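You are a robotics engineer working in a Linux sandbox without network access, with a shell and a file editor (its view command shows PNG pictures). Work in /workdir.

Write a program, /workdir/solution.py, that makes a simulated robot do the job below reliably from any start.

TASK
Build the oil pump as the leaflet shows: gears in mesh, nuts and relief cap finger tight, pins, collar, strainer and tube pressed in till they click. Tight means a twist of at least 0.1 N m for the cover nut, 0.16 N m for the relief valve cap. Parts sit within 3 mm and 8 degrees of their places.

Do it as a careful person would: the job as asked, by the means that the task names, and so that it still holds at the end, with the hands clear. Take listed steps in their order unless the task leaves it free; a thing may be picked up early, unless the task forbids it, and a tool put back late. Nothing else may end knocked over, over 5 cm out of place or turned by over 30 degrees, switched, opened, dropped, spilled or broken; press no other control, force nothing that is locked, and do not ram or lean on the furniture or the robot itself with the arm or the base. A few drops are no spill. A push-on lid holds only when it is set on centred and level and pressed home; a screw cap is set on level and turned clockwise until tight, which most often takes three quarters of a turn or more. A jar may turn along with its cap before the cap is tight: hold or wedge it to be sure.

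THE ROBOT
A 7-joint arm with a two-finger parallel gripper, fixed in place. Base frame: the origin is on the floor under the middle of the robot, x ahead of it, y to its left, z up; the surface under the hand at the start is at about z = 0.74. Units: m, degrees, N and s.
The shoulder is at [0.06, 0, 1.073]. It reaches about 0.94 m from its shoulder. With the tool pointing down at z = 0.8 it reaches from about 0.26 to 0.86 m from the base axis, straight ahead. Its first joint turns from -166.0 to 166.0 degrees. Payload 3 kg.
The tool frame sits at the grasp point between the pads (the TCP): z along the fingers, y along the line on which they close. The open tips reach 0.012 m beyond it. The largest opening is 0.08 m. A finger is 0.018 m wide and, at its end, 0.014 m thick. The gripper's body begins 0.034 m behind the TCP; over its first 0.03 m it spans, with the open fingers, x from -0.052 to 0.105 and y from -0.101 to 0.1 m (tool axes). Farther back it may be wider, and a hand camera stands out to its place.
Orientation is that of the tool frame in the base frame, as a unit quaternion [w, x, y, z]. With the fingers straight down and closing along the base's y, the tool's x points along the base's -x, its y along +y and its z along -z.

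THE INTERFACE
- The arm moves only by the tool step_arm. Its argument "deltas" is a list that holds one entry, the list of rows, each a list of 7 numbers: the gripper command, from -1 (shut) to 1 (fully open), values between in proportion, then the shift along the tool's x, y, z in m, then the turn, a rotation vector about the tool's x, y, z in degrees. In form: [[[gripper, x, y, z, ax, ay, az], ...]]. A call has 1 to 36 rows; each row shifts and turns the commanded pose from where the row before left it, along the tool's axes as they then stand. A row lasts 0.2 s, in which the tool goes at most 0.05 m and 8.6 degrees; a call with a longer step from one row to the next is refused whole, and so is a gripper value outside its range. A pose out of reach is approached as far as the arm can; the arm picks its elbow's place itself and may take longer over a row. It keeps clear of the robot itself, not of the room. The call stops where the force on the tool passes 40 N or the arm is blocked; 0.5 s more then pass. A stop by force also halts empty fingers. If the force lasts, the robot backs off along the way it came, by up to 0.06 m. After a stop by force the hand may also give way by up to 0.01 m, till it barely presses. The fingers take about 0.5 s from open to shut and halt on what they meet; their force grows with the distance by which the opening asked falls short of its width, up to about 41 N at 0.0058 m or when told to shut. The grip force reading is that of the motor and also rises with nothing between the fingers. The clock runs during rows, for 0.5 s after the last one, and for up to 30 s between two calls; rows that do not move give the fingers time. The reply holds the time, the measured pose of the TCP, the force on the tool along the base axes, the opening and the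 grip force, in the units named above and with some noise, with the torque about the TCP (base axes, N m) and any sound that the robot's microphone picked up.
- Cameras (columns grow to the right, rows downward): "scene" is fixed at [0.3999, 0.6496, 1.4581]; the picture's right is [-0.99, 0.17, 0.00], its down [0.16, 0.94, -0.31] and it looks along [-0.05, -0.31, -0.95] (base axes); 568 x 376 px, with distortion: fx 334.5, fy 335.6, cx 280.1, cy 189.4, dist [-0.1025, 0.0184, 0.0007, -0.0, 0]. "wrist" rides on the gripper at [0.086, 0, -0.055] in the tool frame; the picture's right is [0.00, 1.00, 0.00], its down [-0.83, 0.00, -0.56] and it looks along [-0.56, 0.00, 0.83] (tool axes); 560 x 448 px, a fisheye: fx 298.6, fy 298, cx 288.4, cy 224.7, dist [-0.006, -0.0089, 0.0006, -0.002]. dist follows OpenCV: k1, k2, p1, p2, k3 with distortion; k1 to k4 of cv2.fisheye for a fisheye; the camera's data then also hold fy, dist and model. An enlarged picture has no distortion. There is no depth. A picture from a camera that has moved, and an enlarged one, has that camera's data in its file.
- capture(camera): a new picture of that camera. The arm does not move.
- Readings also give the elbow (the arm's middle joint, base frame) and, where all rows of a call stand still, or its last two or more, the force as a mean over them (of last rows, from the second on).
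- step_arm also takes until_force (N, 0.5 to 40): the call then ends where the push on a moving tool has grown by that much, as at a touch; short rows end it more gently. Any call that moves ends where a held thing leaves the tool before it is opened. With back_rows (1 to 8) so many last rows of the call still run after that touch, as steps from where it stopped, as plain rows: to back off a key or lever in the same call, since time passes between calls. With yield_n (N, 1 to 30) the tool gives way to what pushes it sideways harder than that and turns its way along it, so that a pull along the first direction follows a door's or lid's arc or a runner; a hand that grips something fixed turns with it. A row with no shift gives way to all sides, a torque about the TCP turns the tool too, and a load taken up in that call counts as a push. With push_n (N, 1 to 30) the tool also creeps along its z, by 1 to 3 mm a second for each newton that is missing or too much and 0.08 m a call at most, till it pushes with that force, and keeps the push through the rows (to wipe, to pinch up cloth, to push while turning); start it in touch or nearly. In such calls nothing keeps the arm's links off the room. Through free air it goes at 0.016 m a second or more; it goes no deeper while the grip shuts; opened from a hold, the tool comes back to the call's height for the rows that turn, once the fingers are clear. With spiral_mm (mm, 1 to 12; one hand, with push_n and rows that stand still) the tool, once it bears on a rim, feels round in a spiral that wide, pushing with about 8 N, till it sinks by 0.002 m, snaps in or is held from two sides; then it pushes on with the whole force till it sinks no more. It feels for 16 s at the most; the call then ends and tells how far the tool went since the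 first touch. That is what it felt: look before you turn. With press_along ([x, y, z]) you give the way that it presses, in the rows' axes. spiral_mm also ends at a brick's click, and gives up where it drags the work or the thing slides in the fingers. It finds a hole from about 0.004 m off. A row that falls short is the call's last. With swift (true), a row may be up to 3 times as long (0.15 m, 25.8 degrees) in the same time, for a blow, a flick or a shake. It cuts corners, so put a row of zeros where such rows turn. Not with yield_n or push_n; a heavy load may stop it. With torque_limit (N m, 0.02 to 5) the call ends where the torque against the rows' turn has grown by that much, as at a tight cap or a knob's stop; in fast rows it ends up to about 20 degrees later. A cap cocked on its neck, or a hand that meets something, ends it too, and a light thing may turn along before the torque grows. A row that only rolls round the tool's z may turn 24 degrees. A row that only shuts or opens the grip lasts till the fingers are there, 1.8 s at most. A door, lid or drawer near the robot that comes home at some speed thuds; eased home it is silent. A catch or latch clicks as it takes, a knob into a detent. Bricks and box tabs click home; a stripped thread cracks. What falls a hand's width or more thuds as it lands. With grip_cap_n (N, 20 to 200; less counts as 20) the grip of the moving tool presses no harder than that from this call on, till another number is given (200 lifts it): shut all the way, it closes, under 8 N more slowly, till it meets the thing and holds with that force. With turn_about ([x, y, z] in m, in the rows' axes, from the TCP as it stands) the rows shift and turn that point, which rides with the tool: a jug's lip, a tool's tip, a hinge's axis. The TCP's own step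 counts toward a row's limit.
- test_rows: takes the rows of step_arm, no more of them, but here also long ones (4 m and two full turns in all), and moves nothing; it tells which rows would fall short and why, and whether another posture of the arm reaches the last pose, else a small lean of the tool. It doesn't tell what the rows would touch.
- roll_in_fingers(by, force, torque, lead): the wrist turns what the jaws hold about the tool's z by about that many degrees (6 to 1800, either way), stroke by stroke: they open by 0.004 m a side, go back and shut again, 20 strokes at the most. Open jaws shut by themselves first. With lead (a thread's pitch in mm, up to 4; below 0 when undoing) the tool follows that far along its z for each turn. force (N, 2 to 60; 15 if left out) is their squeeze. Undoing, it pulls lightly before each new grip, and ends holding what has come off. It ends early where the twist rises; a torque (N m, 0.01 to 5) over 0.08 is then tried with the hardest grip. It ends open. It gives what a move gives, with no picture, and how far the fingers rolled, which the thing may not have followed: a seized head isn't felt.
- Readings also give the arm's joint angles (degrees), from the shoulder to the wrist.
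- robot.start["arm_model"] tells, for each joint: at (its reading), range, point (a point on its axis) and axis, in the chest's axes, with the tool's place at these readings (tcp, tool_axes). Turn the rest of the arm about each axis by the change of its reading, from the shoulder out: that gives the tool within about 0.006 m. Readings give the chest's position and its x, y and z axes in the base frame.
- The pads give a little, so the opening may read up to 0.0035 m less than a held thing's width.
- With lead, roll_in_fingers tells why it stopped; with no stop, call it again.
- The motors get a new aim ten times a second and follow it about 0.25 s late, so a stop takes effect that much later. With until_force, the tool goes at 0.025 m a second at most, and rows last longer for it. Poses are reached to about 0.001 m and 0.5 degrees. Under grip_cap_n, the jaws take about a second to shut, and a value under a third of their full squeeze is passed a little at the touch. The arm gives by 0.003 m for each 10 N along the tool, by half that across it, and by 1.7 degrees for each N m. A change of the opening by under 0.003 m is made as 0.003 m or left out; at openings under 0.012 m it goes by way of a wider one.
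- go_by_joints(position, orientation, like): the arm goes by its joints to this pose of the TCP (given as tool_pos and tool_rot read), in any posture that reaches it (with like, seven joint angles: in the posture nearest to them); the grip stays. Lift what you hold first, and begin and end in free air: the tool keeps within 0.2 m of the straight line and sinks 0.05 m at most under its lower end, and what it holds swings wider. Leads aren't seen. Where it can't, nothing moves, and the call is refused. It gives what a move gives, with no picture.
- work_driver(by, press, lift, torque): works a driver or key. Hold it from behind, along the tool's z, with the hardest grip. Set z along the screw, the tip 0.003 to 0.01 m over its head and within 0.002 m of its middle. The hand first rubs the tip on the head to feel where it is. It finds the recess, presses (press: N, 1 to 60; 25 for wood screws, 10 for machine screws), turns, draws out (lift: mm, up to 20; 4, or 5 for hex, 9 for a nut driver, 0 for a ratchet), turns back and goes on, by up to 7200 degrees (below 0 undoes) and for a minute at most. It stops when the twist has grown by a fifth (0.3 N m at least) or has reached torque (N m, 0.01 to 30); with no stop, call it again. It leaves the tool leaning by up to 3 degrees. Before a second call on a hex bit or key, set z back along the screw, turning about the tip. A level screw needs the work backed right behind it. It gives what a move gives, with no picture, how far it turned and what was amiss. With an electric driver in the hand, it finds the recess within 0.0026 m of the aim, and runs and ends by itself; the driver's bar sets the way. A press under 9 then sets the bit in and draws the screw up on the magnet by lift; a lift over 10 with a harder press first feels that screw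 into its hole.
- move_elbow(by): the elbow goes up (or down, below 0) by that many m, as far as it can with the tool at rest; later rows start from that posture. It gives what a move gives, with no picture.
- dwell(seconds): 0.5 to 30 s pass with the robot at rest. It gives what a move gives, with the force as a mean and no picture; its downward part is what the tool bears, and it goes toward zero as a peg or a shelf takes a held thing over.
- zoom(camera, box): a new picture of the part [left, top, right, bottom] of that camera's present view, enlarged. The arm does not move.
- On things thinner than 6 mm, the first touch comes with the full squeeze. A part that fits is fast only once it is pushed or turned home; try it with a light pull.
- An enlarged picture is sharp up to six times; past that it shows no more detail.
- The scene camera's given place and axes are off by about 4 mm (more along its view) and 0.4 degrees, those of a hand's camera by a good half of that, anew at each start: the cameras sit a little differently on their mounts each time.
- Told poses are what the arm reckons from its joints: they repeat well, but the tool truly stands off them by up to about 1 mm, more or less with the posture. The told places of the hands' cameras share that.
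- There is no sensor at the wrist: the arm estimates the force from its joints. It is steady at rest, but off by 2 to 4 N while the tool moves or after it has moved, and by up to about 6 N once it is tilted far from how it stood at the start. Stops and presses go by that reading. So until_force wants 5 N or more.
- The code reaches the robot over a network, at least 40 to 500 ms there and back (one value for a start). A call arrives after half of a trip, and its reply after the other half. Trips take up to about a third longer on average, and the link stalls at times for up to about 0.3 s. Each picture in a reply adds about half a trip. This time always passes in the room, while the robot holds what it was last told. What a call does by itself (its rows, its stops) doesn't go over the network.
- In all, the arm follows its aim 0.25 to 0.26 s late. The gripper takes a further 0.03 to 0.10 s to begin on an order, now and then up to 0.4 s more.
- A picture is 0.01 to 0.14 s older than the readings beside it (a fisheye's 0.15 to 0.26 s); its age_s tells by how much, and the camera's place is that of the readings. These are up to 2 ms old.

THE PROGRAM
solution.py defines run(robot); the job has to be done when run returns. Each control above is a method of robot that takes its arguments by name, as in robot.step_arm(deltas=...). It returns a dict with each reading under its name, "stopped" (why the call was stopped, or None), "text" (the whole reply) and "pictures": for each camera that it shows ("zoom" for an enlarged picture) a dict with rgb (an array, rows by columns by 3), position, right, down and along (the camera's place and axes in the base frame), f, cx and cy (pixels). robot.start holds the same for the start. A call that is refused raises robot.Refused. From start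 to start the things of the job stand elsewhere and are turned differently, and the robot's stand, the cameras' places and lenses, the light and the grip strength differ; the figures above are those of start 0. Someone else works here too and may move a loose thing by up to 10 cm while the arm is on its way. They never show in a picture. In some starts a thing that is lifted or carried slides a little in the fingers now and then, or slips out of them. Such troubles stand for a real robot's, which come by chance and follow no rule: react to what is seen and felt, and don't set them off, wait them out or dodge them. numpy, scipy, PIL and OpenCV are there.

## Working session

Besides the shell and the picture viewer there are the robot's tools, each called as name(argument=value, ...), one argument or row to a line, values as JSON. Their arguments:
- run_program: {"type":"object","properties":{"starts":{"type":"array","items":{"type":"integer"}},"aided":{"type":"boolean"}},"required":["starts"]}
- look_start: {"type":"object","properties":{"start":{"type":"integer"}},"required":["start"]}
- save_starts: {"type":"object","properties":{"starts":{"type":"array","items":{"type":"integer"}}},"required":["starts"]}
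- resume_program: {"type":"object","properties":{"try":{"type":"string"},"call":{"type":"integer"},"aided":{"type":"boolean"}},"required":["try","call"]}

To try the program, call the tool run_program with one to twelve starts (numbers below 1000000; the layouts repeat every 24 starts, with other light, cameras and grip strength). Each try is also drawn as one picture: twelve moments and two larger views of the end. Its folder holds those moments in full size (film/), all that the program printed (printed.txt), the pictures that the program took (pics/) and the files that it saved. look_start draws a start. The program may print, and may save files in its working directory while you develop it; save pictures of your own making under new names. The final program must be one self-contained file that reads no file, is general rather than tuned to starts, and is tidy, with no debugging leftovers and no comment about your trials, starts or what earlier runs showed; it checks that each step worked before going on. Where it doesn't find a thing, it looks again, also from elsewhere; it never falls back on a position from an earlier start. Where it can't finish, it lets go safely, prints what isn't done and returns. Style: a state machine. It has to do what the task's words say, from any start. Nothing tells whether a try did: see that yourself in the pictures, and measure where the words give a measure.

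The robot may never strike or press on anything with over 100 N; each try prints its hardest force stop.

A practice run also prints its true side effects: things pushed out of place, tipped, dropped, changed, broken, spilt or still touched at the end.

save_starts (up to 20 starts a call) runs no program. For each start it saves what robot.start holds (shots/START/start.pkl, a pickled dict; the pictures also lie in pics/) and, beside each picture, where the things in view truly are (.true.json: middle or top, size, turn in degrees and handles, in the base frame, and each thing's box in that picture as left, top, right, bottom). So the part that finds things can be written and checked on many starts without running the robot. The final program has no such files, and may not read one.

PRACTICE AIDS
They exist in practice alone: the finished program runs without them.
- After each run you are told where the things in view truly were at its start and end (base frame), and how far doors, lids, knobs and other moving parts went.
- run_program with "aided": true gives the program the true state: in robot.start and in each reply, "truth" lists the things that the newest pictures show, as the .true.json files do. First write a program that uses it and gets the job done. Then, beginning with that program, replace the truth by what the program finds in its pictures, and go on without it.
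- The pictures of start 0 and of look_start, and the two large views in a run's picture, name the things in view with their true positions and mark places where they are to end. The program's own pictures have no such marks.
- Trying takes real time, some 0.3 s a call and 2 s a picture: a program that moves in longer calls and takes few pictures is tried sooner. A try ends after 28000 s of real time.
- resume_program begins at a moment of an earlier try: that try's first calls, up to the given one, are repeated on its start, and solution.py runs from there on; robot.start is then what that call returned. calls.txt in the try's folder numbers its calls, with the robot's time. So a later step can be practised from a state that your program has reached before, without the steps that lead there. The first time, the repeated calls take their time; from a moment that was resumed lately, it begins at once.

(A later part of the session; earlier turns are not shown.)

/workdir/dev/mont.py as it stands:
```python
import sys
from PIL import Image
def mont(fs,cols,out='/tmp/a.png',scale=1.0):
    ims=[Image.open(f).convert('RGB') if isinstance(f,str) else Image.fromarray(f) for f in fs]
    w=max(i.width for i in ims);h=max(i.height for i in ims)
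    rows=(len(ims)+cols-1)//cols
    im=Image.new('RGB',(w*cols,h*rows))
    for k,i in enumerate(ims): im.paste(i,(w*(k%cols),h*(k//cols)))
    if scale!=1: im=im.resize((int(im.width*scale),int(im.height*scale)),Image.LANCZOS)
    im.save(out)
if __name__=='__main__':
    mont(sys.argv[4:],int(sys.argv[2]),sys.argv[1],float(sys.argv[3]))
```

run_program(
  starts=[1,4,5,6,7,8,9,10,11],
  aided=true,
)

```text
start 1: the program ran to its end; ended at 112 s after 77 calls; force stops 0; side effects: none; picture: runs/009_start1/film.png
truly, at the start (base frame, m): oil pump body middle [0.412, 0.535, 0.774], turned 131.0 degrees; idler gear middle [0.092, 0.525, 0.752], turned -40.0 degrees; drive gear middle [0.289, 0.815, 0.785], turned -156.0 degrees; pump cover middle [0.532, 0.187, 0.753], turned -48.0 degrees; relief plunger middle [0.243, 0.368, 0.751], turned 15.0 degrees; relief spring middle [0.038, 0.739, 0.755], turned 97.0 degrees; drive sprocket middle [0.578, 0.286, 0.756], turned -166.0 degrees; idler spindle middle [0.204, 0.592, 0.755], turned 102.0 degrees; dowel pin middle [0.211, 0.688, 0.754], turned -177.0 degrees; dowel pin middle [0.115, 0.815, 0.746], turned 14.0 degrees; cover nut middle [0.307, 0.425, 0.746], turned 68.0 degrees; cover nut middle [0.425, 0.216, 0.746], turned 156.0 degrees; cover nut middle [0.57, 0.442, 0.754], turned 163.0 degrees; relief valve cap middle [0.03, 0.644, 0.757], turned -28.0 degrees; retaining collar middle [0.53, 0.423, 0.754], turned -161.0 degrees; pickup strainer middle [0.692, 0.161, 0.76], turned 55.0 degrees
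truly, at the end (base frame, m): oil pump body middle [0.412, 0.535, 0.774], turned 131.0 degrees; idler gear middle [0.092, 0.525, 0.752], turned -40.0 degrees; drive gear middle [0.289, 0.815, 0.785], turned -156.0 degrees; pump cover middle [0.532, 0.187, 0.753], turned -48.0 degrees; relief spring middle [0.038, 0.739, 0.755], turned 97.0 degrees; drive sprocket middle [0.578, 0.286, 0.756], turned -166.0 degrees; idler spindle middle [0.204, 0.592, 0.755], turned 102.0 degrees; dowel pin middle [0.211, 0.688, 0.754], turned -177.0 degrees; dowel pin middle [0.115, 0.815, 0.746], turned 14.0 degrees; cover nut middle [0.518, 0.594, 0.746], turned -48.0 degrees; cover nut middle [0.307, 0.425, 0.746], turned 68.0 degrees; cover nut middle [0.425, 0.216, 0.746], turned 156.0 degrees; cover nut middle [0.57, 0.442, 0.754], turned 163.0 degrees; relief valve cap middle [0.03, 0.644, 0.757], turned -28.0 degrees; retaining collar middle [0.53, 0.423, 0.754], turned -161.0 degrees; pickup strainer middle [0.692, 0.161, 0.76], turned 55.0 degrees

start 4: the program ran to its end; ended at 84 s after 77 calls; force stops 0; side effects: none; picture: runs/009_start4/film.png
truly, at the start (base frame, m): oil pump body middle [0.352, 0.465, 0.774], turned -147.0 degrees; idler gear middle [0.192, 0.411, 0.752], turned 157.0 degrees; drive gear middle [0.036, 0.659, 0.793], turned 24.0 degrees; pump cover middle [0.327, 0.238, 0.753], turned 137.0 degrees; relief plunger middle [0.124, 0.512, 0.759], turned 39.0 degrees; relief spring middle [0.317, 0.736, 0.755], turned -62.0 degrees; drive sprocket middle [0.543, 0.036, 0.748], turned 144.0 degrees; idler spindle middle [0.329, 0.632, 0.747], turned 151.0 degrees; dowel pin middle [0.384, 0.711, 0.746], turned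 -166.0 degrees; dowel pin middle [0.092, 0.397, 0.746], turned -35.0 degrees; cover nut middle [0.252, 0.354, 0.746], turned -174.0 degrees; cover nut middle [0.506, 0.181, 0.746], turned 110.0 degrees; cover nut middle [0.647, 0.388, 0.746], turned -32.0 degrees; cover nut middle [0.651, 0.115, 0.746], turned -55.0 degrees; relief valve cap middle [0.206, 0.336, 0.752], turned -46.0 degrees; retaining collar middle [0.535, 0.15, 0.746], turned -171.0 degrees
truly, at the end (base frame, m): oil pump body middle [0.352, 0.465, 0.774], turned -147.0 degrees; idler gear middle [0.192, 0.411, 0.752], turned 157.0 degrees; drive gear middle [0.036, 0.659, 0.793], turned 24.0 degrees; pump cover middle [0.327, 0.238, 0.753], turned 137.0 degrees; relief plunger middle [0.124, 0.512, 0.759], turned 39.0 degrees; relief spring middle [0.317, 0.736, 0.755], turned -62.0 degrees; drive sprocket middle [0.543, 0.036, 0.748], turned 144.0 degrees; idler spindle middle [0.329, 0.632, 0.747], turned 151.0 degrees; dowel pin middle [0.384, 0.711, 0.746], turned -166.0 degrees; dowel pin middle [0.092, 0.397, 0.746], turned -35.0 degrees; cover nut middle [0.252, 0.354, 0.746], turned -174.0 degrees; cover nut middle [0.506, 0.181, 0.746], turned 110.0 degrees; cover nut middle [0.647, 0.388, 0.746], turned -32.0 degrees; cover nut middle [0.651, 0.115, 0.746], turned -55.0 degrees; relief valve cap middle [0.206, 0.336, 0.752], turned -46.0 degrees; retaining collar middle [0.535, 0.15, 0.746], turned -171.0 degrees

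start 5: the program ran to its end; ended at 100 s after 77 calls; force stops 0; side effects: none; picture: runs/009_start5/film.png
truly, at the start (base frame, m): oil pump body middle [0.355, 0.567, 0.774], turned 110.0 degrees; idler gear middle [0.053, 0.626, 0.759], turned -170.0 degrees; drive gear middle [0.144, 0.595, 0.793], turned 120.0 degrees; pump cover middle [0.398, 0.294, 0.753], turned -118.0 degrees; relief plunger middle [0.38, 0.742, 0.751], turned 44.0 degrees; relief spring middle [0.199, 0.696, 0.763], turned 131.0 degrees; drive sprocket middle [0.667, 0.267, 0.748], turned 122.0 degrees; idler spindle middle [0.321, 0.769, 0.747], turned 119.0 degrees; dowel pin middle [0.13, 0.771, 0.754], turned -28.0 degrees; dowel pin middle [0.105, 0.839, 0.754], turned -57.0 degrees; cover nut middle [0.26, 0.438, 0.746], turned -33.0 degrees; cover nut middle [0.693, 0.356, 0.75], turned -127.0 degrees; cover nut middle [0.208, 0.412, 0.746], turned -60.0 degrees; cover nut middle [0.598, 0.212, 0.746], turned -138.0 degrees; relief valve cap middle [0.186, 0.516, 0.752], turned 51.0 degrees; retaining collar middle [0.539, 0.542, 0.746], turned -150.0 degrees
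truly, at the end (base frame, m): oil pump body middle [0.355, 0.567, 0.774], turned 110.0 degrees; idler gear middle [0.053, 0.626, 0.759], turned -170.0 degrees; drive gear middle [0.144, 0.595, 0.793], turned 120.0 degrees; pump cover middle [0.398, 0.294, 0.753], turned -118.0 degrees; relief plunger middle [0.38, 0.742, 0.751], turned 44.0 degrees; relief spring middle [0.199, 0.696, 0.763], turned 131.0 degrees; drive sprocket middle [0.667, 0.267, 0.748], turned 122.0 degrees; idler spindle middle [0.321, 0.769, 0.747], turned 119.0 degrees; dowel pin middle [0.13, 0.771, 0.754], turned -28.0 degrees; dowel pin middle [0.105, 0.839, 0.754], turned -57.0 degrees; cover nut middle [0.26, 0.438, 0.746], turned -33.0 degrees; cover nut middle [0.693, 0.356, 0.75], turned -127.0 degrees; relief valve cap middle [0.186, 0.516, 0.752], turned 51.0 degrees; retaining collar middle [0.539, 0.542, 0.746], turned -150.0 degrees; pickup strainer middle [0.537, 0.417, 0.777], turned 174.0 degrees; outlet tube middle [0.296, 0.407, 0.751], turned -28.0 degrees

start 6: the program ran to its end; ended at 108 s after 77 calls; force stops 0; side effects: none; picture: runs/009_start6/film.png
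truly, at the start (base frame, m): oil pump body middle [0.364, 0.436, 0.774], turned -46.0 degrees; idler gear middle [0.272, 0.818, 0.752], turned 85.0 degrees; drive gear middle [0.086, 0.611, 0.793], turned -63.0 degrees; pump cover middle [0.456, 0.154, 0.753], turned 133.0 degrees; relief plunger middle [0.225, 0.363, 0.751], turned 45.0 degrees; relief spring middle [0.53, 0.52, 0.755], turned 110.0 degrees; drive sprocket middle [0.342, 0.268, 0.748], turned 41.0 degrees; idler spindle middle [0.183, 0.835, 0.747], turned 15.0 degrees; dowel pin middle [0.152, 0.49, 0.754], turned 137.0 degrees; dowel pin middle [0.256, 0.277, 0.746], turned -116.0 degrees; cover nut middle [0.281, 0.518, 0.746], turned 112.0 degrees; cover nut middle [0.508, 0.221, 0.746], turned 178.0 degrees; cover nut middle [0.595, 0.232, 0.754], turned -14.0 degrees; cover nut middle [0.728, 0.213, 0.746], turned -91.0 degrees; relief valve cap middle [0.068, 0.477, 0.752], turned 166.0 degrees; retaining collar middle [0.551, 0.424, 0.754], turned -131.0 degrees
truly, at the end (base frame, m): oil pump body middle [0.364, 0.436, 0.774], turned -46.0 degrees; idler gear middle [0.272, 0.818, 0.752], turned 85.0 degrees; drive gear middle [0.086, 0.611, 0.793], turned -63.0 degrees; pump cover middle [0.456, 0.154, 0.753], turned 133.0 degrees; relief plunger middle [0.225, 0.363, 0.751], turned 45.0 degrees; relief spring middle [0.53, 0.52, 0.755], turned 110.0 degrees; drive sprocket middle [0.342, 0.268, 0.748], turned 41.0 degrees; idler spindle middle [0.183, 0.835, 0.747], turned 15.0 degrees; dowel pin middle [0.152, 0.49, 0.754], turned 137.0 degrees; dowel pin middle [0.256, 0.277, 0.746], turned -116.0 degrees; cover nut middle [0.281, 0.518, 0.746], turned 112.0 degrees; cover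 nut middle [0.508, 0.221, 0.746], turned 178.0 degrees; cover nut middle [0.595, 0.232, 0.754], turned -14.0 degrees; cover nut middle [0.728, 0.213, 0.746], turned -91.0 degrees; relief valve cap middle [0.068, 0.477, 0.752], turned 166.0 degrees; retaining collar middle [0.551, 0.424, 0.754], turned -131.0 degrees

start 7: the program ran to its end; ended at 90 s after 77 calls; force stops 0; side effects: none; picture: runs/009_start7/film.png
truly, at the start (base frame, m): oil pump body middle [0.4, 0.505, 0.774], turned -144.0 degrees; idler gear middle [0.003, 0.756, 0.752], turned -67.0 degrees; drive gear middle [0.293, 0.63, 0.793], turned 154.0 degrees; pump cover middle [0.426, 0.201, 0.753], turned -144.0 degrees; relief plunger middle [0.102, 0.459, 0.751], turned -125.0 degrees; relief spring middle [0.234, 0.424, 0.755], turned -122.0 degrees; drive sprocket middle [0.476, 0.105, 0.748], turned -132.0 degrees; idler spindle middle [0.166, 0.564, 0.755], turned -1.0 degrees; dowel pin middle [0.229, 0.768, 0.746], turned -122.0 degrees; dowel pin middle [0.118, 0.407, 0.746], turned -76.0 degrees; cover nut middle [0.38, 0.278, 0.746], turned 9.0 degrees; cover nut middle [0.331, 0.378, 0.746], turned 66.0 degrees; cover nut middle [0.629, 0.421, 0.746], turned -25.0 degrees; relief valve cap middle [0.235, 0.352, 0.752], turned 87.0 degrees; retaining collar middle [0.585, 0.243, 0.754], turned -42.0 degrees; pickup strainer middle [0.704, 0.099, 0.76], turned 82.0 degrees
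truly, at the end (base frame, m): oil pump body middle [0.4, 0.505, 0.774], turned -144.0 degrees; idler gear middle [0.003, 0.756, 0.752], turned -67.0 degrees; drive gear middle [0.293, 0.63, 0.793], turned 154.0 degrees; pump cover middle [0.426, 0.201, 0.753], turned -144.0 degrees; relief spring middle [0.234, 0.424, 0.755], turned -122.0 degrees; drive sprocket middle [0.476, 0.105, 0.748], turned -132.0 degrees; idler spindle middle [0.166, 0.564, 0.755], turned -1.0 degrees; dowel pin middle [0.229, 0.768, 0.746], turned -122.0 degrees; cover nut middle [0.331, 0.378, 0.746], turned 66.0 degrees; cover nut middle [0.629, 0.421, 0.746], turned -25.0 degrees; retaining collar middle [0.585, 0.243, 0.754], turned -42.0 degrees; pickup strainer middle [0.704, 0.099, 0.76], turned 82.0 degrees; outlet tube middle [0.486, 0.406, 0.751], turned 80.0 degrees; leaflet middle [0.623, 0.68, 0.873], turned -56.0 degrees; pump kit board middle [0.159, 0.612, 0.75], turned -45.0 degrees; pump kit board middle [0.58, 0.283, 0.752], turned -45.0 degrees

start 8: the program ran to its end; ended at 96 s after 77 calls; force stops 0; side effects: none; picture: runs/009_start8/film.png
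truly, at the start (base frame, m): oil pump body middle [0.4, 0.507, 0.774], turned 122.0 degrees; idler gear middle [0.392, 0.775, 0.752], turned 38.0 degrees; drive gear middle [0.147, 0.804, 0.785], turned -75.0 degrees; pump cover middle [0.408, 0.238, 0.753], turned 146.0 degrees; relief plunger middle [0.142, 0.658, 0.759], turned 64.0 degrees; relief spring middle [0.175, 0.624, 0.763], turned -5.0 degrees; drive sprocket middle [0.544, 0.074, 0.748], turned -157.0 degrees; idler spindle middle [0.215, 0.451, 0.747], turned 112.0 degrees; dowel pin middle [0.379, 0.706, 0.746], turned 117.0 degrees; dowel pin middle [0.006, 0.597, 0.746], turned -117.0 degrees; cover nut middle [0.604, 0.423, 0.746], turned 176.0 degrees; cover nut middle [0.259, 0.272, 0.746], turned -11.0 degrees; cover nut middle [0.299, 0.332, 0.746], turned 35.0 degrees; cover nut middle [0.715, 0.321, 0.746], turned 115.0 degrees; relief valve cap middle [-0.008, 0.546, 0.752], turned -89.0 degrees; retaining collar middle [0.662, 0.07, 0.746], turned 120.0 degrees
truly, at the end (base frame, m): oil pump body middle [0.4, 0.507, 0.774], turned 122.0 degrees; idler gear middle [0.392, 0.775, 0.752], turned 38.0 degrees; drive gear middle [0.147, 0.804, 0.785], turned -75.0 degrees; pump cover middle [0.408, 0.238, 0.753], turned 146.0 degrees; relief plunger middle [0.142, 0.658, 0.759], turned 64.0 degrees; relief spring middle [0.175, 0.624, 0.763], turned -5.0 degrees; drive sprocket middle [0.544, 0.074, 0.748], turned -157.0 degrees; idler spindle middle [0.215, 0.451, 0.747], turned 112.0 degrees; dowel pin middle [0.379, 0.706, 0.746], turned 117.0 degrees; dowel pin middle [0.006, 0.597, 0.746], turned -117.0 degrees; cover nut middle [0.604, 0.423, 0.746], turned 176.0 degrees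; cover nut middle [0.299, 0.332, 0.746], turned 35.0 degrees; cover nut middle [0.715, 0.321, 0.746], turned 115.0 degrees; relief valve cap middle [-0.008, 0.546, 0.752], turned -89.0 degrees; retaining collar middle [0.662, 0.07, 0.746], turned 120.0 degrees; pickup strainer middle [0.25, 0.401, 0.76], turned -173.0 degrees

start 9: the program ran to its end; ended at 115 s after 77 calls; force stops 0; side effects: none; picture: runs/009_start9/film.png
truly, at the start (base frame, m): oil pump body middle [0.457, 0.4, 0.774], turned -45.0 degrees; idler gear middle [0.361, 0.777, 0.752], turned 36.0 degrees; drive gear middle [0.25, 0.477, 0.793], turned -133.0 degrees; pump cover middle [0.571, 0.13, 0.753], turned 163.0 degrees; relief plunger middle [0.495, 0.614, 0.751], turned -156.0 degrees; relief spring middle [0.419, 0.67, 0.755], turned 22.0 degrees; drive sprocket middle [0.747, 0.339, 0.748], turned -94.0 degrees; idler spindle middle [0.548, 0.524, 0.747], turned -23.0 degrees; dowel pin middle [0.271, 0.354, 0.746], turned 127.0 degrees; dowel pin middle [0.137, 0.445, 0.746], turned -146.0 degrees; cover nut middle [0.693, 0.422, 0.746], turned -153.0 degrees; cover nut middle [0.515, 0.294, 0.746], turned 148.0 degrees; cover nut middle [0.424, 0.209, 0.746], turned -71.0 degrees; cover nut middle [0.612, 0.325, 0.754], turned 154.0 degrees; relief valve cap middle [0.328, 0.554, 0.76], turned 5.0 degrees; retaining collar middle [0.482, 0.258, 0.746], turned 91.0 degrees
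truly, at the end (base frame, m): oil pump body middle [0.457, 0.4, 0.774], turned -45.0 degrees; idler gear middle [0.361, 0.777, 0.752], turned 36.0 degrees; drive gear middle [0.25, 0.477, 0.793], turned -133.0 degrees; pump cover middle [0.571, 0.13, 0.753], turned 163.0 degrees; relief plunger middle [0.495, 0.614, 0.751], turned -156.0 degrees; relief spring middle [0.419, 0.67, 0.755], turned 22.0 degrees; drive sprocket middle [0.747, 0.339, 0.748], turned -94.0 degrees; idler spindle middle [0.548, 0.524, 0.747], turned -23.0 degrees; dowel pin middle [0.271, 0.354, 0.746], turned 127.0 degrees; cover nut middle [0.693, 0.422, 0.746], turned -153.0 degrees; cover nut middle [0.515, 0.294, 0.746], turned 148.0 degrees; cover nut middle [0.424, 0.209, 0.746], turned -71.0 degrees; cover nut middle [0.612, 0.325, 0.754], turned 154.0 degrees; relief valve cap middle [0.328, 0.554, 0.76], turned 5.0 degrees; retaining collar middle [0.482, 0.258, 0.746], turned 91.0 degrees; pickup strainer middle [0.375, 0.269, 0.76], turned -79.0 degrees

start 10: the program ran to its end; ended at 87 s after 77 calls; force stops 0; side effects: none; picture: runs/009_start10/film.png
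truly, at the start (base frame, m): oil pump body middle [0.401, 0.416, 0.774], turned -146.0 degrees; idler gear middle [0.444, 0.663, 0.752], turned -86.0 degrees; drive gear middle [0.396, 0.744, 0.785], turned -110.0 degrees; pump cover middle [0.513, 0.195, 0.753], turned -48.0 degrees; relief plunger middle [0.128, 0.709, 0.751], turned -54.0 degrees; relief spring middle [0.28, 0.324, 0.755], turned -50.0 degrees; drive sprocket middle [0.732, 0.272, 0.756], turned -133.0 degrees; idler spindle middle [0.215, 0.394, 0.747], turned -160.0 degrees; dowel pin middle [0.497, 0.535, 0.746], turned 171.0 degrees; dowel pin middle [0.33, 0.28, 0.746], turned 160.0 degrees; cover nut middle [0.585, 0.086, 0.746], turned -105.0 degrees; cover nut middle [0.759, 0.167, 0.746], turned 149.0 degrees; cover nut middle [0.707, 0.047, 0.746], turned 32.0 degrees; cover nut middle [0.726, 0.139, 0.746], turned -43.0 degrees; relief valve cap middle [0.181, 0.802, 0.752], turned 79.0 degrees; retaining collar middle [0.699, 0.348, 0.751], turned 74.0 degrees
truly, at the end (base frame, m): oil pump body middle [0.401, 0.416, 0.774], turned -146.0 degrees; idler gear middle [0.444, 0.663, 0.752], turned -86.0 degrees; drive gear middle [0.396, 0.744, 0.785], turned -110.0 degrees; pump cover middle [0.513, 0.195, 0.753], turned -48.0 degrees; relief plunger middle [0.128, 0.709, 0.751], turned -54.0 degrees; relief spring middle [0.28, 0.324, 0.755], turned -50.0 degrees; drive sprocket middle [0.732, 0.272, 0.756], turned -133.0 degrees; idler spindle middle [0.215, 0.394, 0.747], turned -160.0 degrees; dowel pin middle [0.497, 0.535, 0.746], turned 171.0 degrees; dowel pin middle [0.33, 0.28, 0.746], turned 160.0 degrees; cover nut middle [0.759, 0.167, 0.746], turned 149.0 degrees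; cover nut middle [0.726, 0.139, 0.746], turned -43.0 degrees; relief valve cap middle [0.181, 0.802, 0.752], turned 79.0 degrees; retaining collar middle [0.699, 0.348, 0.751], turned 74.0 degrees; pickup strainer middle [0.606, 0.266, 0.768], turned 44.0 degrees; outlet tube middle [0.397, 0.188, 0.751], turned -101.0 degrees

start 11: the program ran to its end; ended at 104 s after 81 calls; force stops 0; side effects: none; picture: runs/009_start11/film.png
truly, at the start (base frame, m): oil pump body middle [0.443, 0.598, 0.774], turned 46.0 degrees; idler gear middle [0.108, 0.567, 0.752], turned -89.0 degrees; drive gear middle [0.341, 0.783, 0.785], turned -171.0 degrees; pump cover middle [0.488, 0.254, 0.753], turned 82.0 degrees; relief plunger middle [0.183, 0.754, 0.759], turned 135.0 degrees; relief spring middle [0.36, 0.443, 0.755], turned 160.0 degrees; drive sprocket middle [0.647, 0.127, 0.748], turned -148.0 degrees; idler spindle middle [0.271, 0.828, 0.751], turned 45.0 degrees; dowel pin middle [0.24, 0.546, 0.746], turned -53.0 degrees; dowel pin middle [0.29, 0.644, 0.754], turned 32.0 degrees; cover nut middle [0.344, 0.528, 0.746], turned -148.0 degrees; cover nut middle [0.292, 0.48, 0.746], turned 88.0 degrees; relief valve cap middle [0.269, 0.385, 0.752], turned -59.0 degrees; retaining collar middle [0.708, 0.212, 0.746], turned 52.0 degrees; pickup strainer middle [0.401, 0.382, 0.76], turned -175.0 degrees; outlet tube middle [0.56, 0.399, 0.759], turned 64.0 degrees
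truly, at the end (base frame, m): oil pump body middle [0.443, 0.598, 0.774], turned 46.0 degrees; idler gear middle [0.108, 0.567, 0.752], turned -89.0 degrees; drive gear middle [0.341, 0.783, 0.785], turned -171.0 degrees; pump cover middle [0.488, 0.254, 0.753], turned 82.0 degrees; relief plunger middle [0.183, 0.754, 0.759], turned 135.0 degrees; relief spring middle [0.36, 0.443, 0.755], turned 160.0 degrees; drive sprocket middle [0.647, 0.127, 0.748], turned -148.0 degrees; idler spindle middle [0.271, 0.828, 0.751], turned 45.0 degrees; dowel pin middle [0.24, 0.546, 0.746], turned -53.0 degrees; dowel pin middle [0.29, 0.644, 0.754], turned 32.0 degrees; cover nut middle [0.407, 0.728, 0.746], turned 151.0 degrees; cover nut middle [0.344, 0.528, 0.746], turned -148.0 degrees; cover nut middle [0.292, 0.48, 0.746], turned 88.0 degrees; cover nut middle [0.79, 0.415, 0.746], turned -162.0 degrees; relief valve cap middle [0.269, 0.385, 0.752], turned -59.0 degrees; retaining collar middle [0.708, 0.212, 0.746], turned 52.0 degrees
```

```bash
cd /workdir; ls runs; cat runs/009_start*/out.txt
```

```text
002_start1
003_start1
004_start1
005_start1
006_start1
007_start1
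008_start0
008_start2
008_start3
008_start4
009_start1
009_start10
009_start11
009_start4
009_start5
009_start6
009_start7
009_start8
009_start9
no pose [412. 535. 774.]
no pose [401. 416. 774.]
no pose [352. 465. 774.]
no pose [355. 567. 774.]
no pose [364. 436. 774.]
no pose [400. 505. 774.]
no pose [400. 507. 774.]
no pose [457. 400. 774.]
```

```bash
cd /workdir && mkdir -p data && for d in runs/008_start{0,2,3} runs/009_start*; do n=${d##*start}; ln -sfn ../$d data/$n; done; ls data; python3 dev/mont.py /tmp/a.png 4 0.8 data/*/v_over_01.png; cat dev/util.py dev/mfit.py
```

```text
0
1
10
11
2
3
4
5
6
7
8
9
import sys,json,glob,numpy as np,cv2
sys.path.insert(0,'/workdir/dev')
from base0 import *
from mont import mont
def load_log(d):
    L=json.load(open(d+'/log.json'))
    for e in L:
        e['pic']={k:(np.array(v) if isinstance(v,list) else v) for k,v in e['pic'].items()}
        e['pic']['rgb']=cv2.imread(d+'/'+e['file'])[:,:,::-1].copy()
    return L
def rect(pic,o,ex,ey,xr,yr,res,step=10,project=None):
    """picture laid on the plane o+x*ex+y*ey (mm), with a grid; res px per mm"""
    xs=np.arange(xr[0],xr[1],1/res);ys=np.arange(yr[1],yr[0],-1/res)
    X,Y=np.meshgrid(xs,ys)
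    P=np.asarray(o)+1e-3*(X[...,None]*ex+Y[...,None]*ey)
    u=(project(P) if project else proj(pic,P)).astype(np.float32)
    im=cv2.remap(pic['rgb'],u[...,0],u[...,1],cv2.INTER_CUBIC)
    ov=im.copy()
    for x in range(int(np.ceil(xr[0]/step))*step,int(xr[1])+1,step):
        c=int(round((x-xr[0])*res));cv2.line(ov,(c,0),(c,im.shape[0]),(255,0,0),1)
    for y in range(int(np.ceil(yr[0]/step))*step,int(yr[1])+1,step):
        c=int(round((yr[1]-y)*res));cv2.line(ov,(0,c),(im.shape[1],c),(255,0,0),1)
    im=cv2.addWeighted(im,0.75,ov,0.25,0)
    for x in range(int(np.ceil(xr[0]/step))*step,int(xr[1])+1,step):
        cv2.putText(im,str(x),(int((x-xr[0])*res)-8,10),0,0.35,(255,255,0))
    for y in range(int(np.ceil(yr[0]/step))*step,int(yr[1])+1,step):
        cv2.putText(im,str(y),(0,int((yr[1]-y)*res)+3),0,0.35,(255,255,0))
    return im
"""offline fitting of model dimensions"""
import os;os.environ['OPENBLAS_NUM_THREADS']='1'
import sys,glob;sys.path.insert(0,'/workdir/dev')
from util import *
for f in ('00_head','10_shape','30_view'): exec(open(f'/workdir/dev/src/{f}.py').read())
MOUNT=pose(np.column_stack([Y,np.cross(CAMZ,Y),CAMZ]),1000*CAMP)
def draw(shape,T,view,occ=(),im=None,k=1.0,col=(255,0,0)):
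    if im is None: im=cv2.resize(view.rgb,None,fx=k,fy=k,interpolation=cv2.INTER_CUBIC)
    e=find_edges(shape,T,view,0.6,occ,most=4000)
    if e is None: return im
    for u,o in zip(view.project(apply(T,e.points)),e.outline):
        u=(u+.5)*k-.5
        cv2.circle(im,(int(round(u[0]*8)),int(round(u[1]*8))),6,col if o else (255,255,0),-1,cv2.LINE_AA,3)
    return im
def nearest_motion(S0,S1,pts):
    """move of edge sample pts when solids S0 become S1 (same topology)"""
    A0=np.vstack([np.concatenate([s.vertices().reshape(-1,3)]) for s in S0]);A1=np.vstack([s.vertices().reshape(-1,3) for s in S1])
    return A0,A1
def segs(S):
    a=[];b=[]
    for s in S:
        V=s.vertices();ah=np.roll(V,-1,axis=1)
        a+=[V.reshape(-1,3),V[:-1].reshape(-1,3)];b+=[ah.reshape(-1,3),V[1:].reshape(-1,3)]
    return np.vstack(a),np.vstack(b)
def locate(S,pts):
    a,b=segs(S);d=b-a;dd=np.maximum(np.sum(d*d,-1),1e-9)
    pd=pts@d.T-np.sum(a*d,1);t=np.clip(pd/dd,0,1)
    k=(np.sum(a*a,1)-2*pts@a.T-2*t*pd+t*t*dd).argmin(1)
    return k,t[np.arange(len(k)),k]
def mfit(build,par,T,views,cam=None,reaches=(2,1.5,1,0.7,0.5,0.5),freedom=FREE,sig=1.5,fixed=(),spacing=1.0,per_view=0.3,occ=lambda v:()):
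    names=[n for n in par if n not in fixed];par=dict(par);p0=dict(par);n=len(names);nv=len(views)
    moved=np.zeros(6)
    for reach in reaches:
        S=build(**par);shape=Shape(S,spacing);pivot=apply(T,shape.centre)
        N=12+n+3*nv;H=np.zeros((N,N));g=np.zeros(N);a0,b0=segs(S);D=[]
        for nm in names:
            a1,b1=segs(build(**{**par,nm:par[nm]+0.01}));D.append(((a1-a0)/0.01,(b1-b0)/0.01))
        rms=[]
        for iv,v in enumerate(views):
            e=find_edges(shape,T,v,reach,occ(v),most=1500)
            if e is None: continue
            r,Jt,Jc=edge_equations(e,T,pivot);K,F=locate(S,e.points);sl=Jt[:,:3]@T[:3,:3]
            J=np.zeros((len(r),N));J[:,:6]=Jt;J[:,6:12]=Jc;J[:,12+n+3*iv:15+n+3*iv]=-Jt[:,:3]
            for i,(da,db) in enumerate(D): J[:,12+i]=np.sum(sl*(da[K]*(1-F[:,None])+db[K]*F[:,None]),1)
            w=robust_weights(e,r,reach)/0.5**2;H+=J.T@(w[:,None]*J);g+=J.T@(w*r);rms.append(np.sqrt(np.sum(w*r*r)/w.sum()))
        pr=np.r_[1/np.array(freedom,float)**2,([1/3**2]*3+[1/.3**2]*3) if cam else [1e9]*6,[1/sig**2]*n,[1/per_view**2]*(3*nv)]
        cur=np.r_[moved,np.zeros(6),[par[k]-p0[k] for k in names],np.concatenate([getattr(v,'dt',np.zeros(3)) for v in views])]
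        st=-np.linalg.solve(H+np.diag(pr),g+pr*cur)
        T=about(pivot,motion(st[:6]))@T;moved+=st[:6]
        if cam: cam.correction=cam.correction@motion(st[6:12])
        for i,k in enumerate(names): par[k]+=st[12+i]
        for iv,v in enumerate(views):
            d=st[12+n+3*iv:15+n+3*iv];v.told=shift(*d)@v.told;v.dt=getattr(v,'dt',np.zeros(3))+d
    print('rms',np.round(rms,2));print({k:round(float(v),2) for k,v in par.items()})
    return par,T,Shape(build(**par),spacing)
```

View /tmp/a.png

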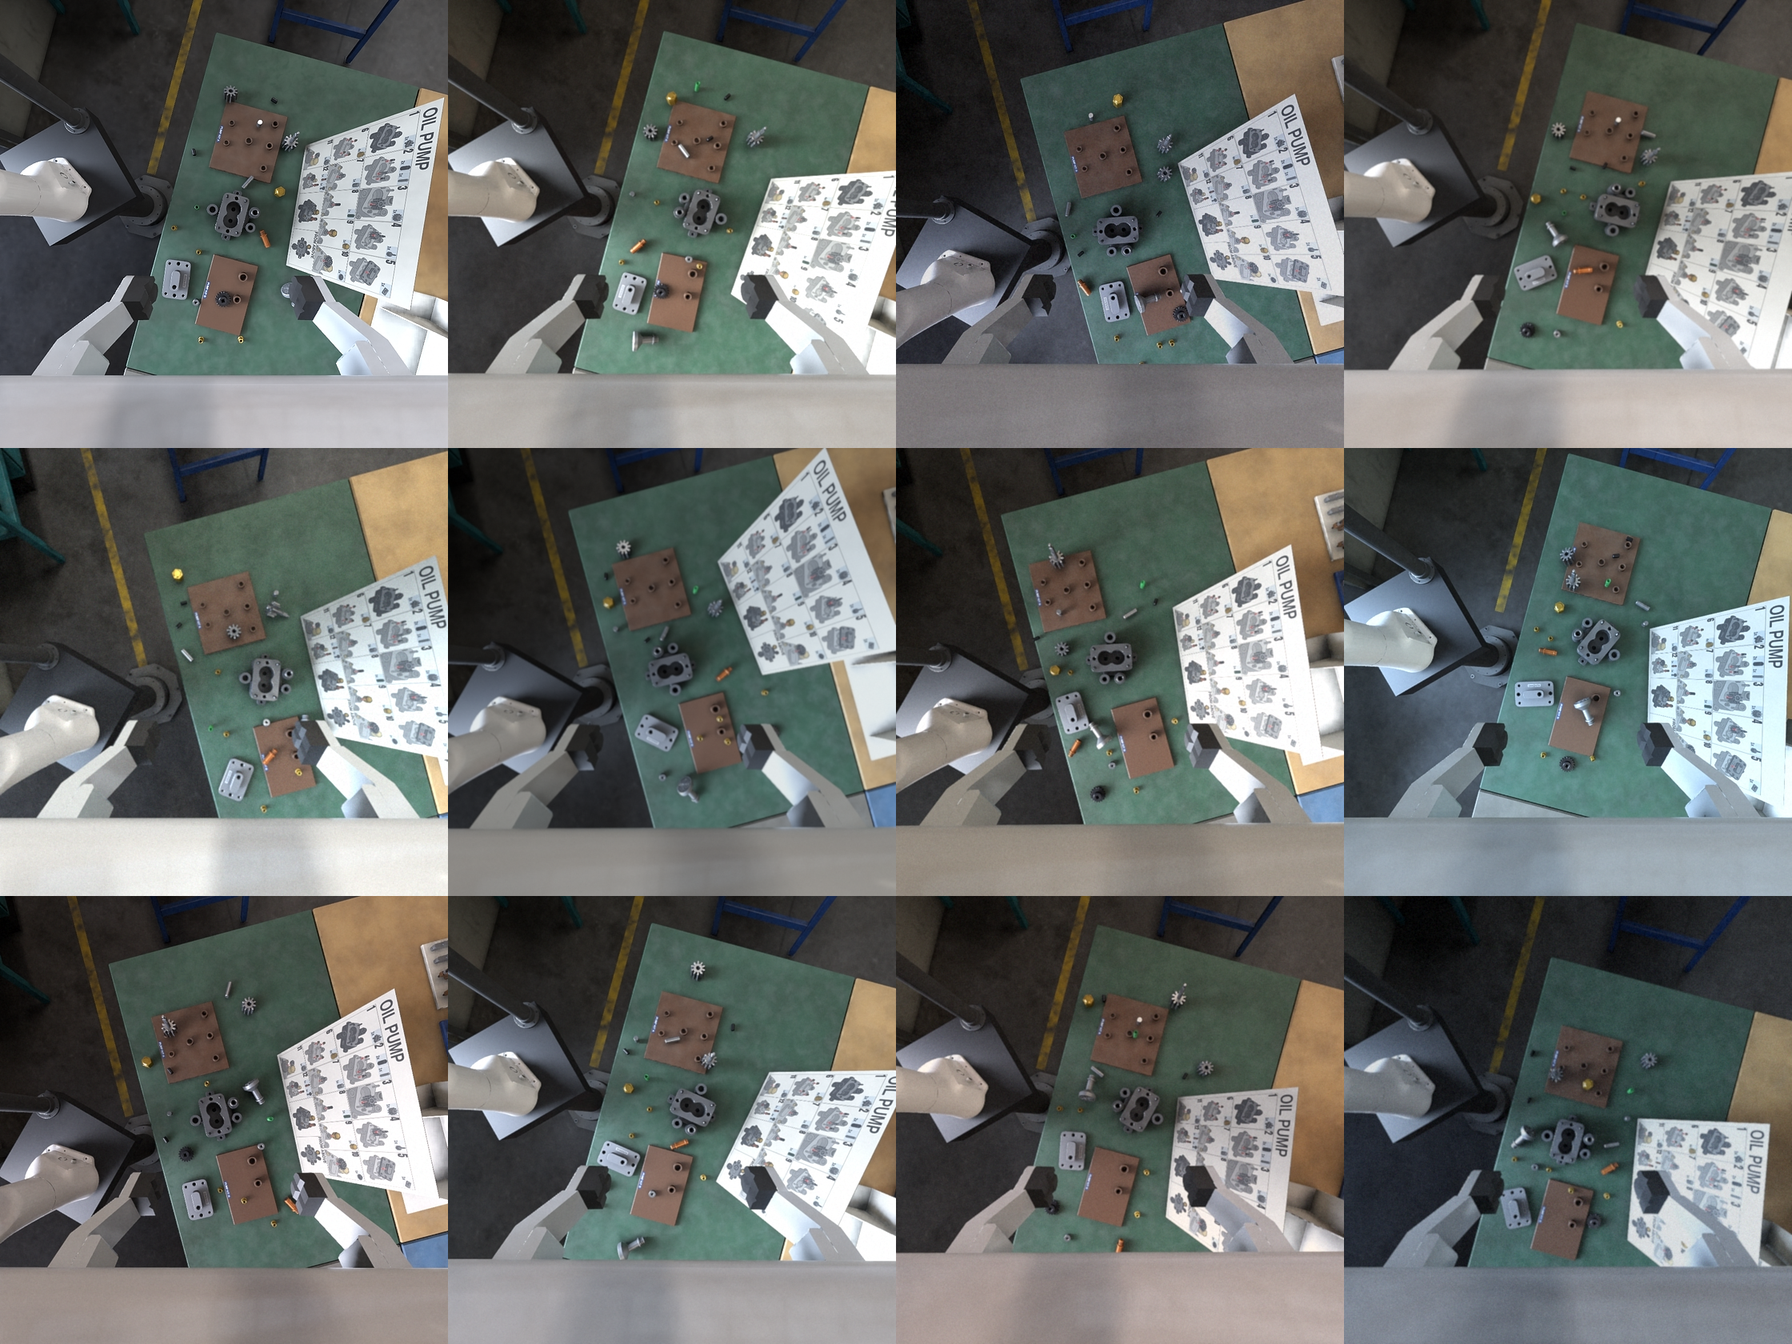

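```bash
cd /workdir && python3 dev/mont.py /tmp/a.png 4 0.8 data/3/v_tile_*.png;  python3 dev/mont.py /tmp/b.png 4 0.8 data/9/v_tile_0[3-9].png data/9/v_tile_10.png data/9/v_body* ; ls data/9
```

```text
calls.txt
film
film.png
log.json
out.txt
pics
printed.txt
solution.py
v_body_18.png
v_body_19.png
v_body_20.png
v_body_21.png
v_fingers_22.png
v_fingers_23.png
v_over_00.png
v_over_01.png
v_tile_02.png
v_tile_03.png
v_tile_04.png
v_tile_05.png
v_tile_06.png
v_tile_07.png
v_tile_08.png
v_tile_09.png
v_tile_10.png
v_tile_11.png
v_tile_12.png
v_tile_13.png
v_tile_14.png
v_tile_15.png
v_tile_16.png
v_tile_17.png
```

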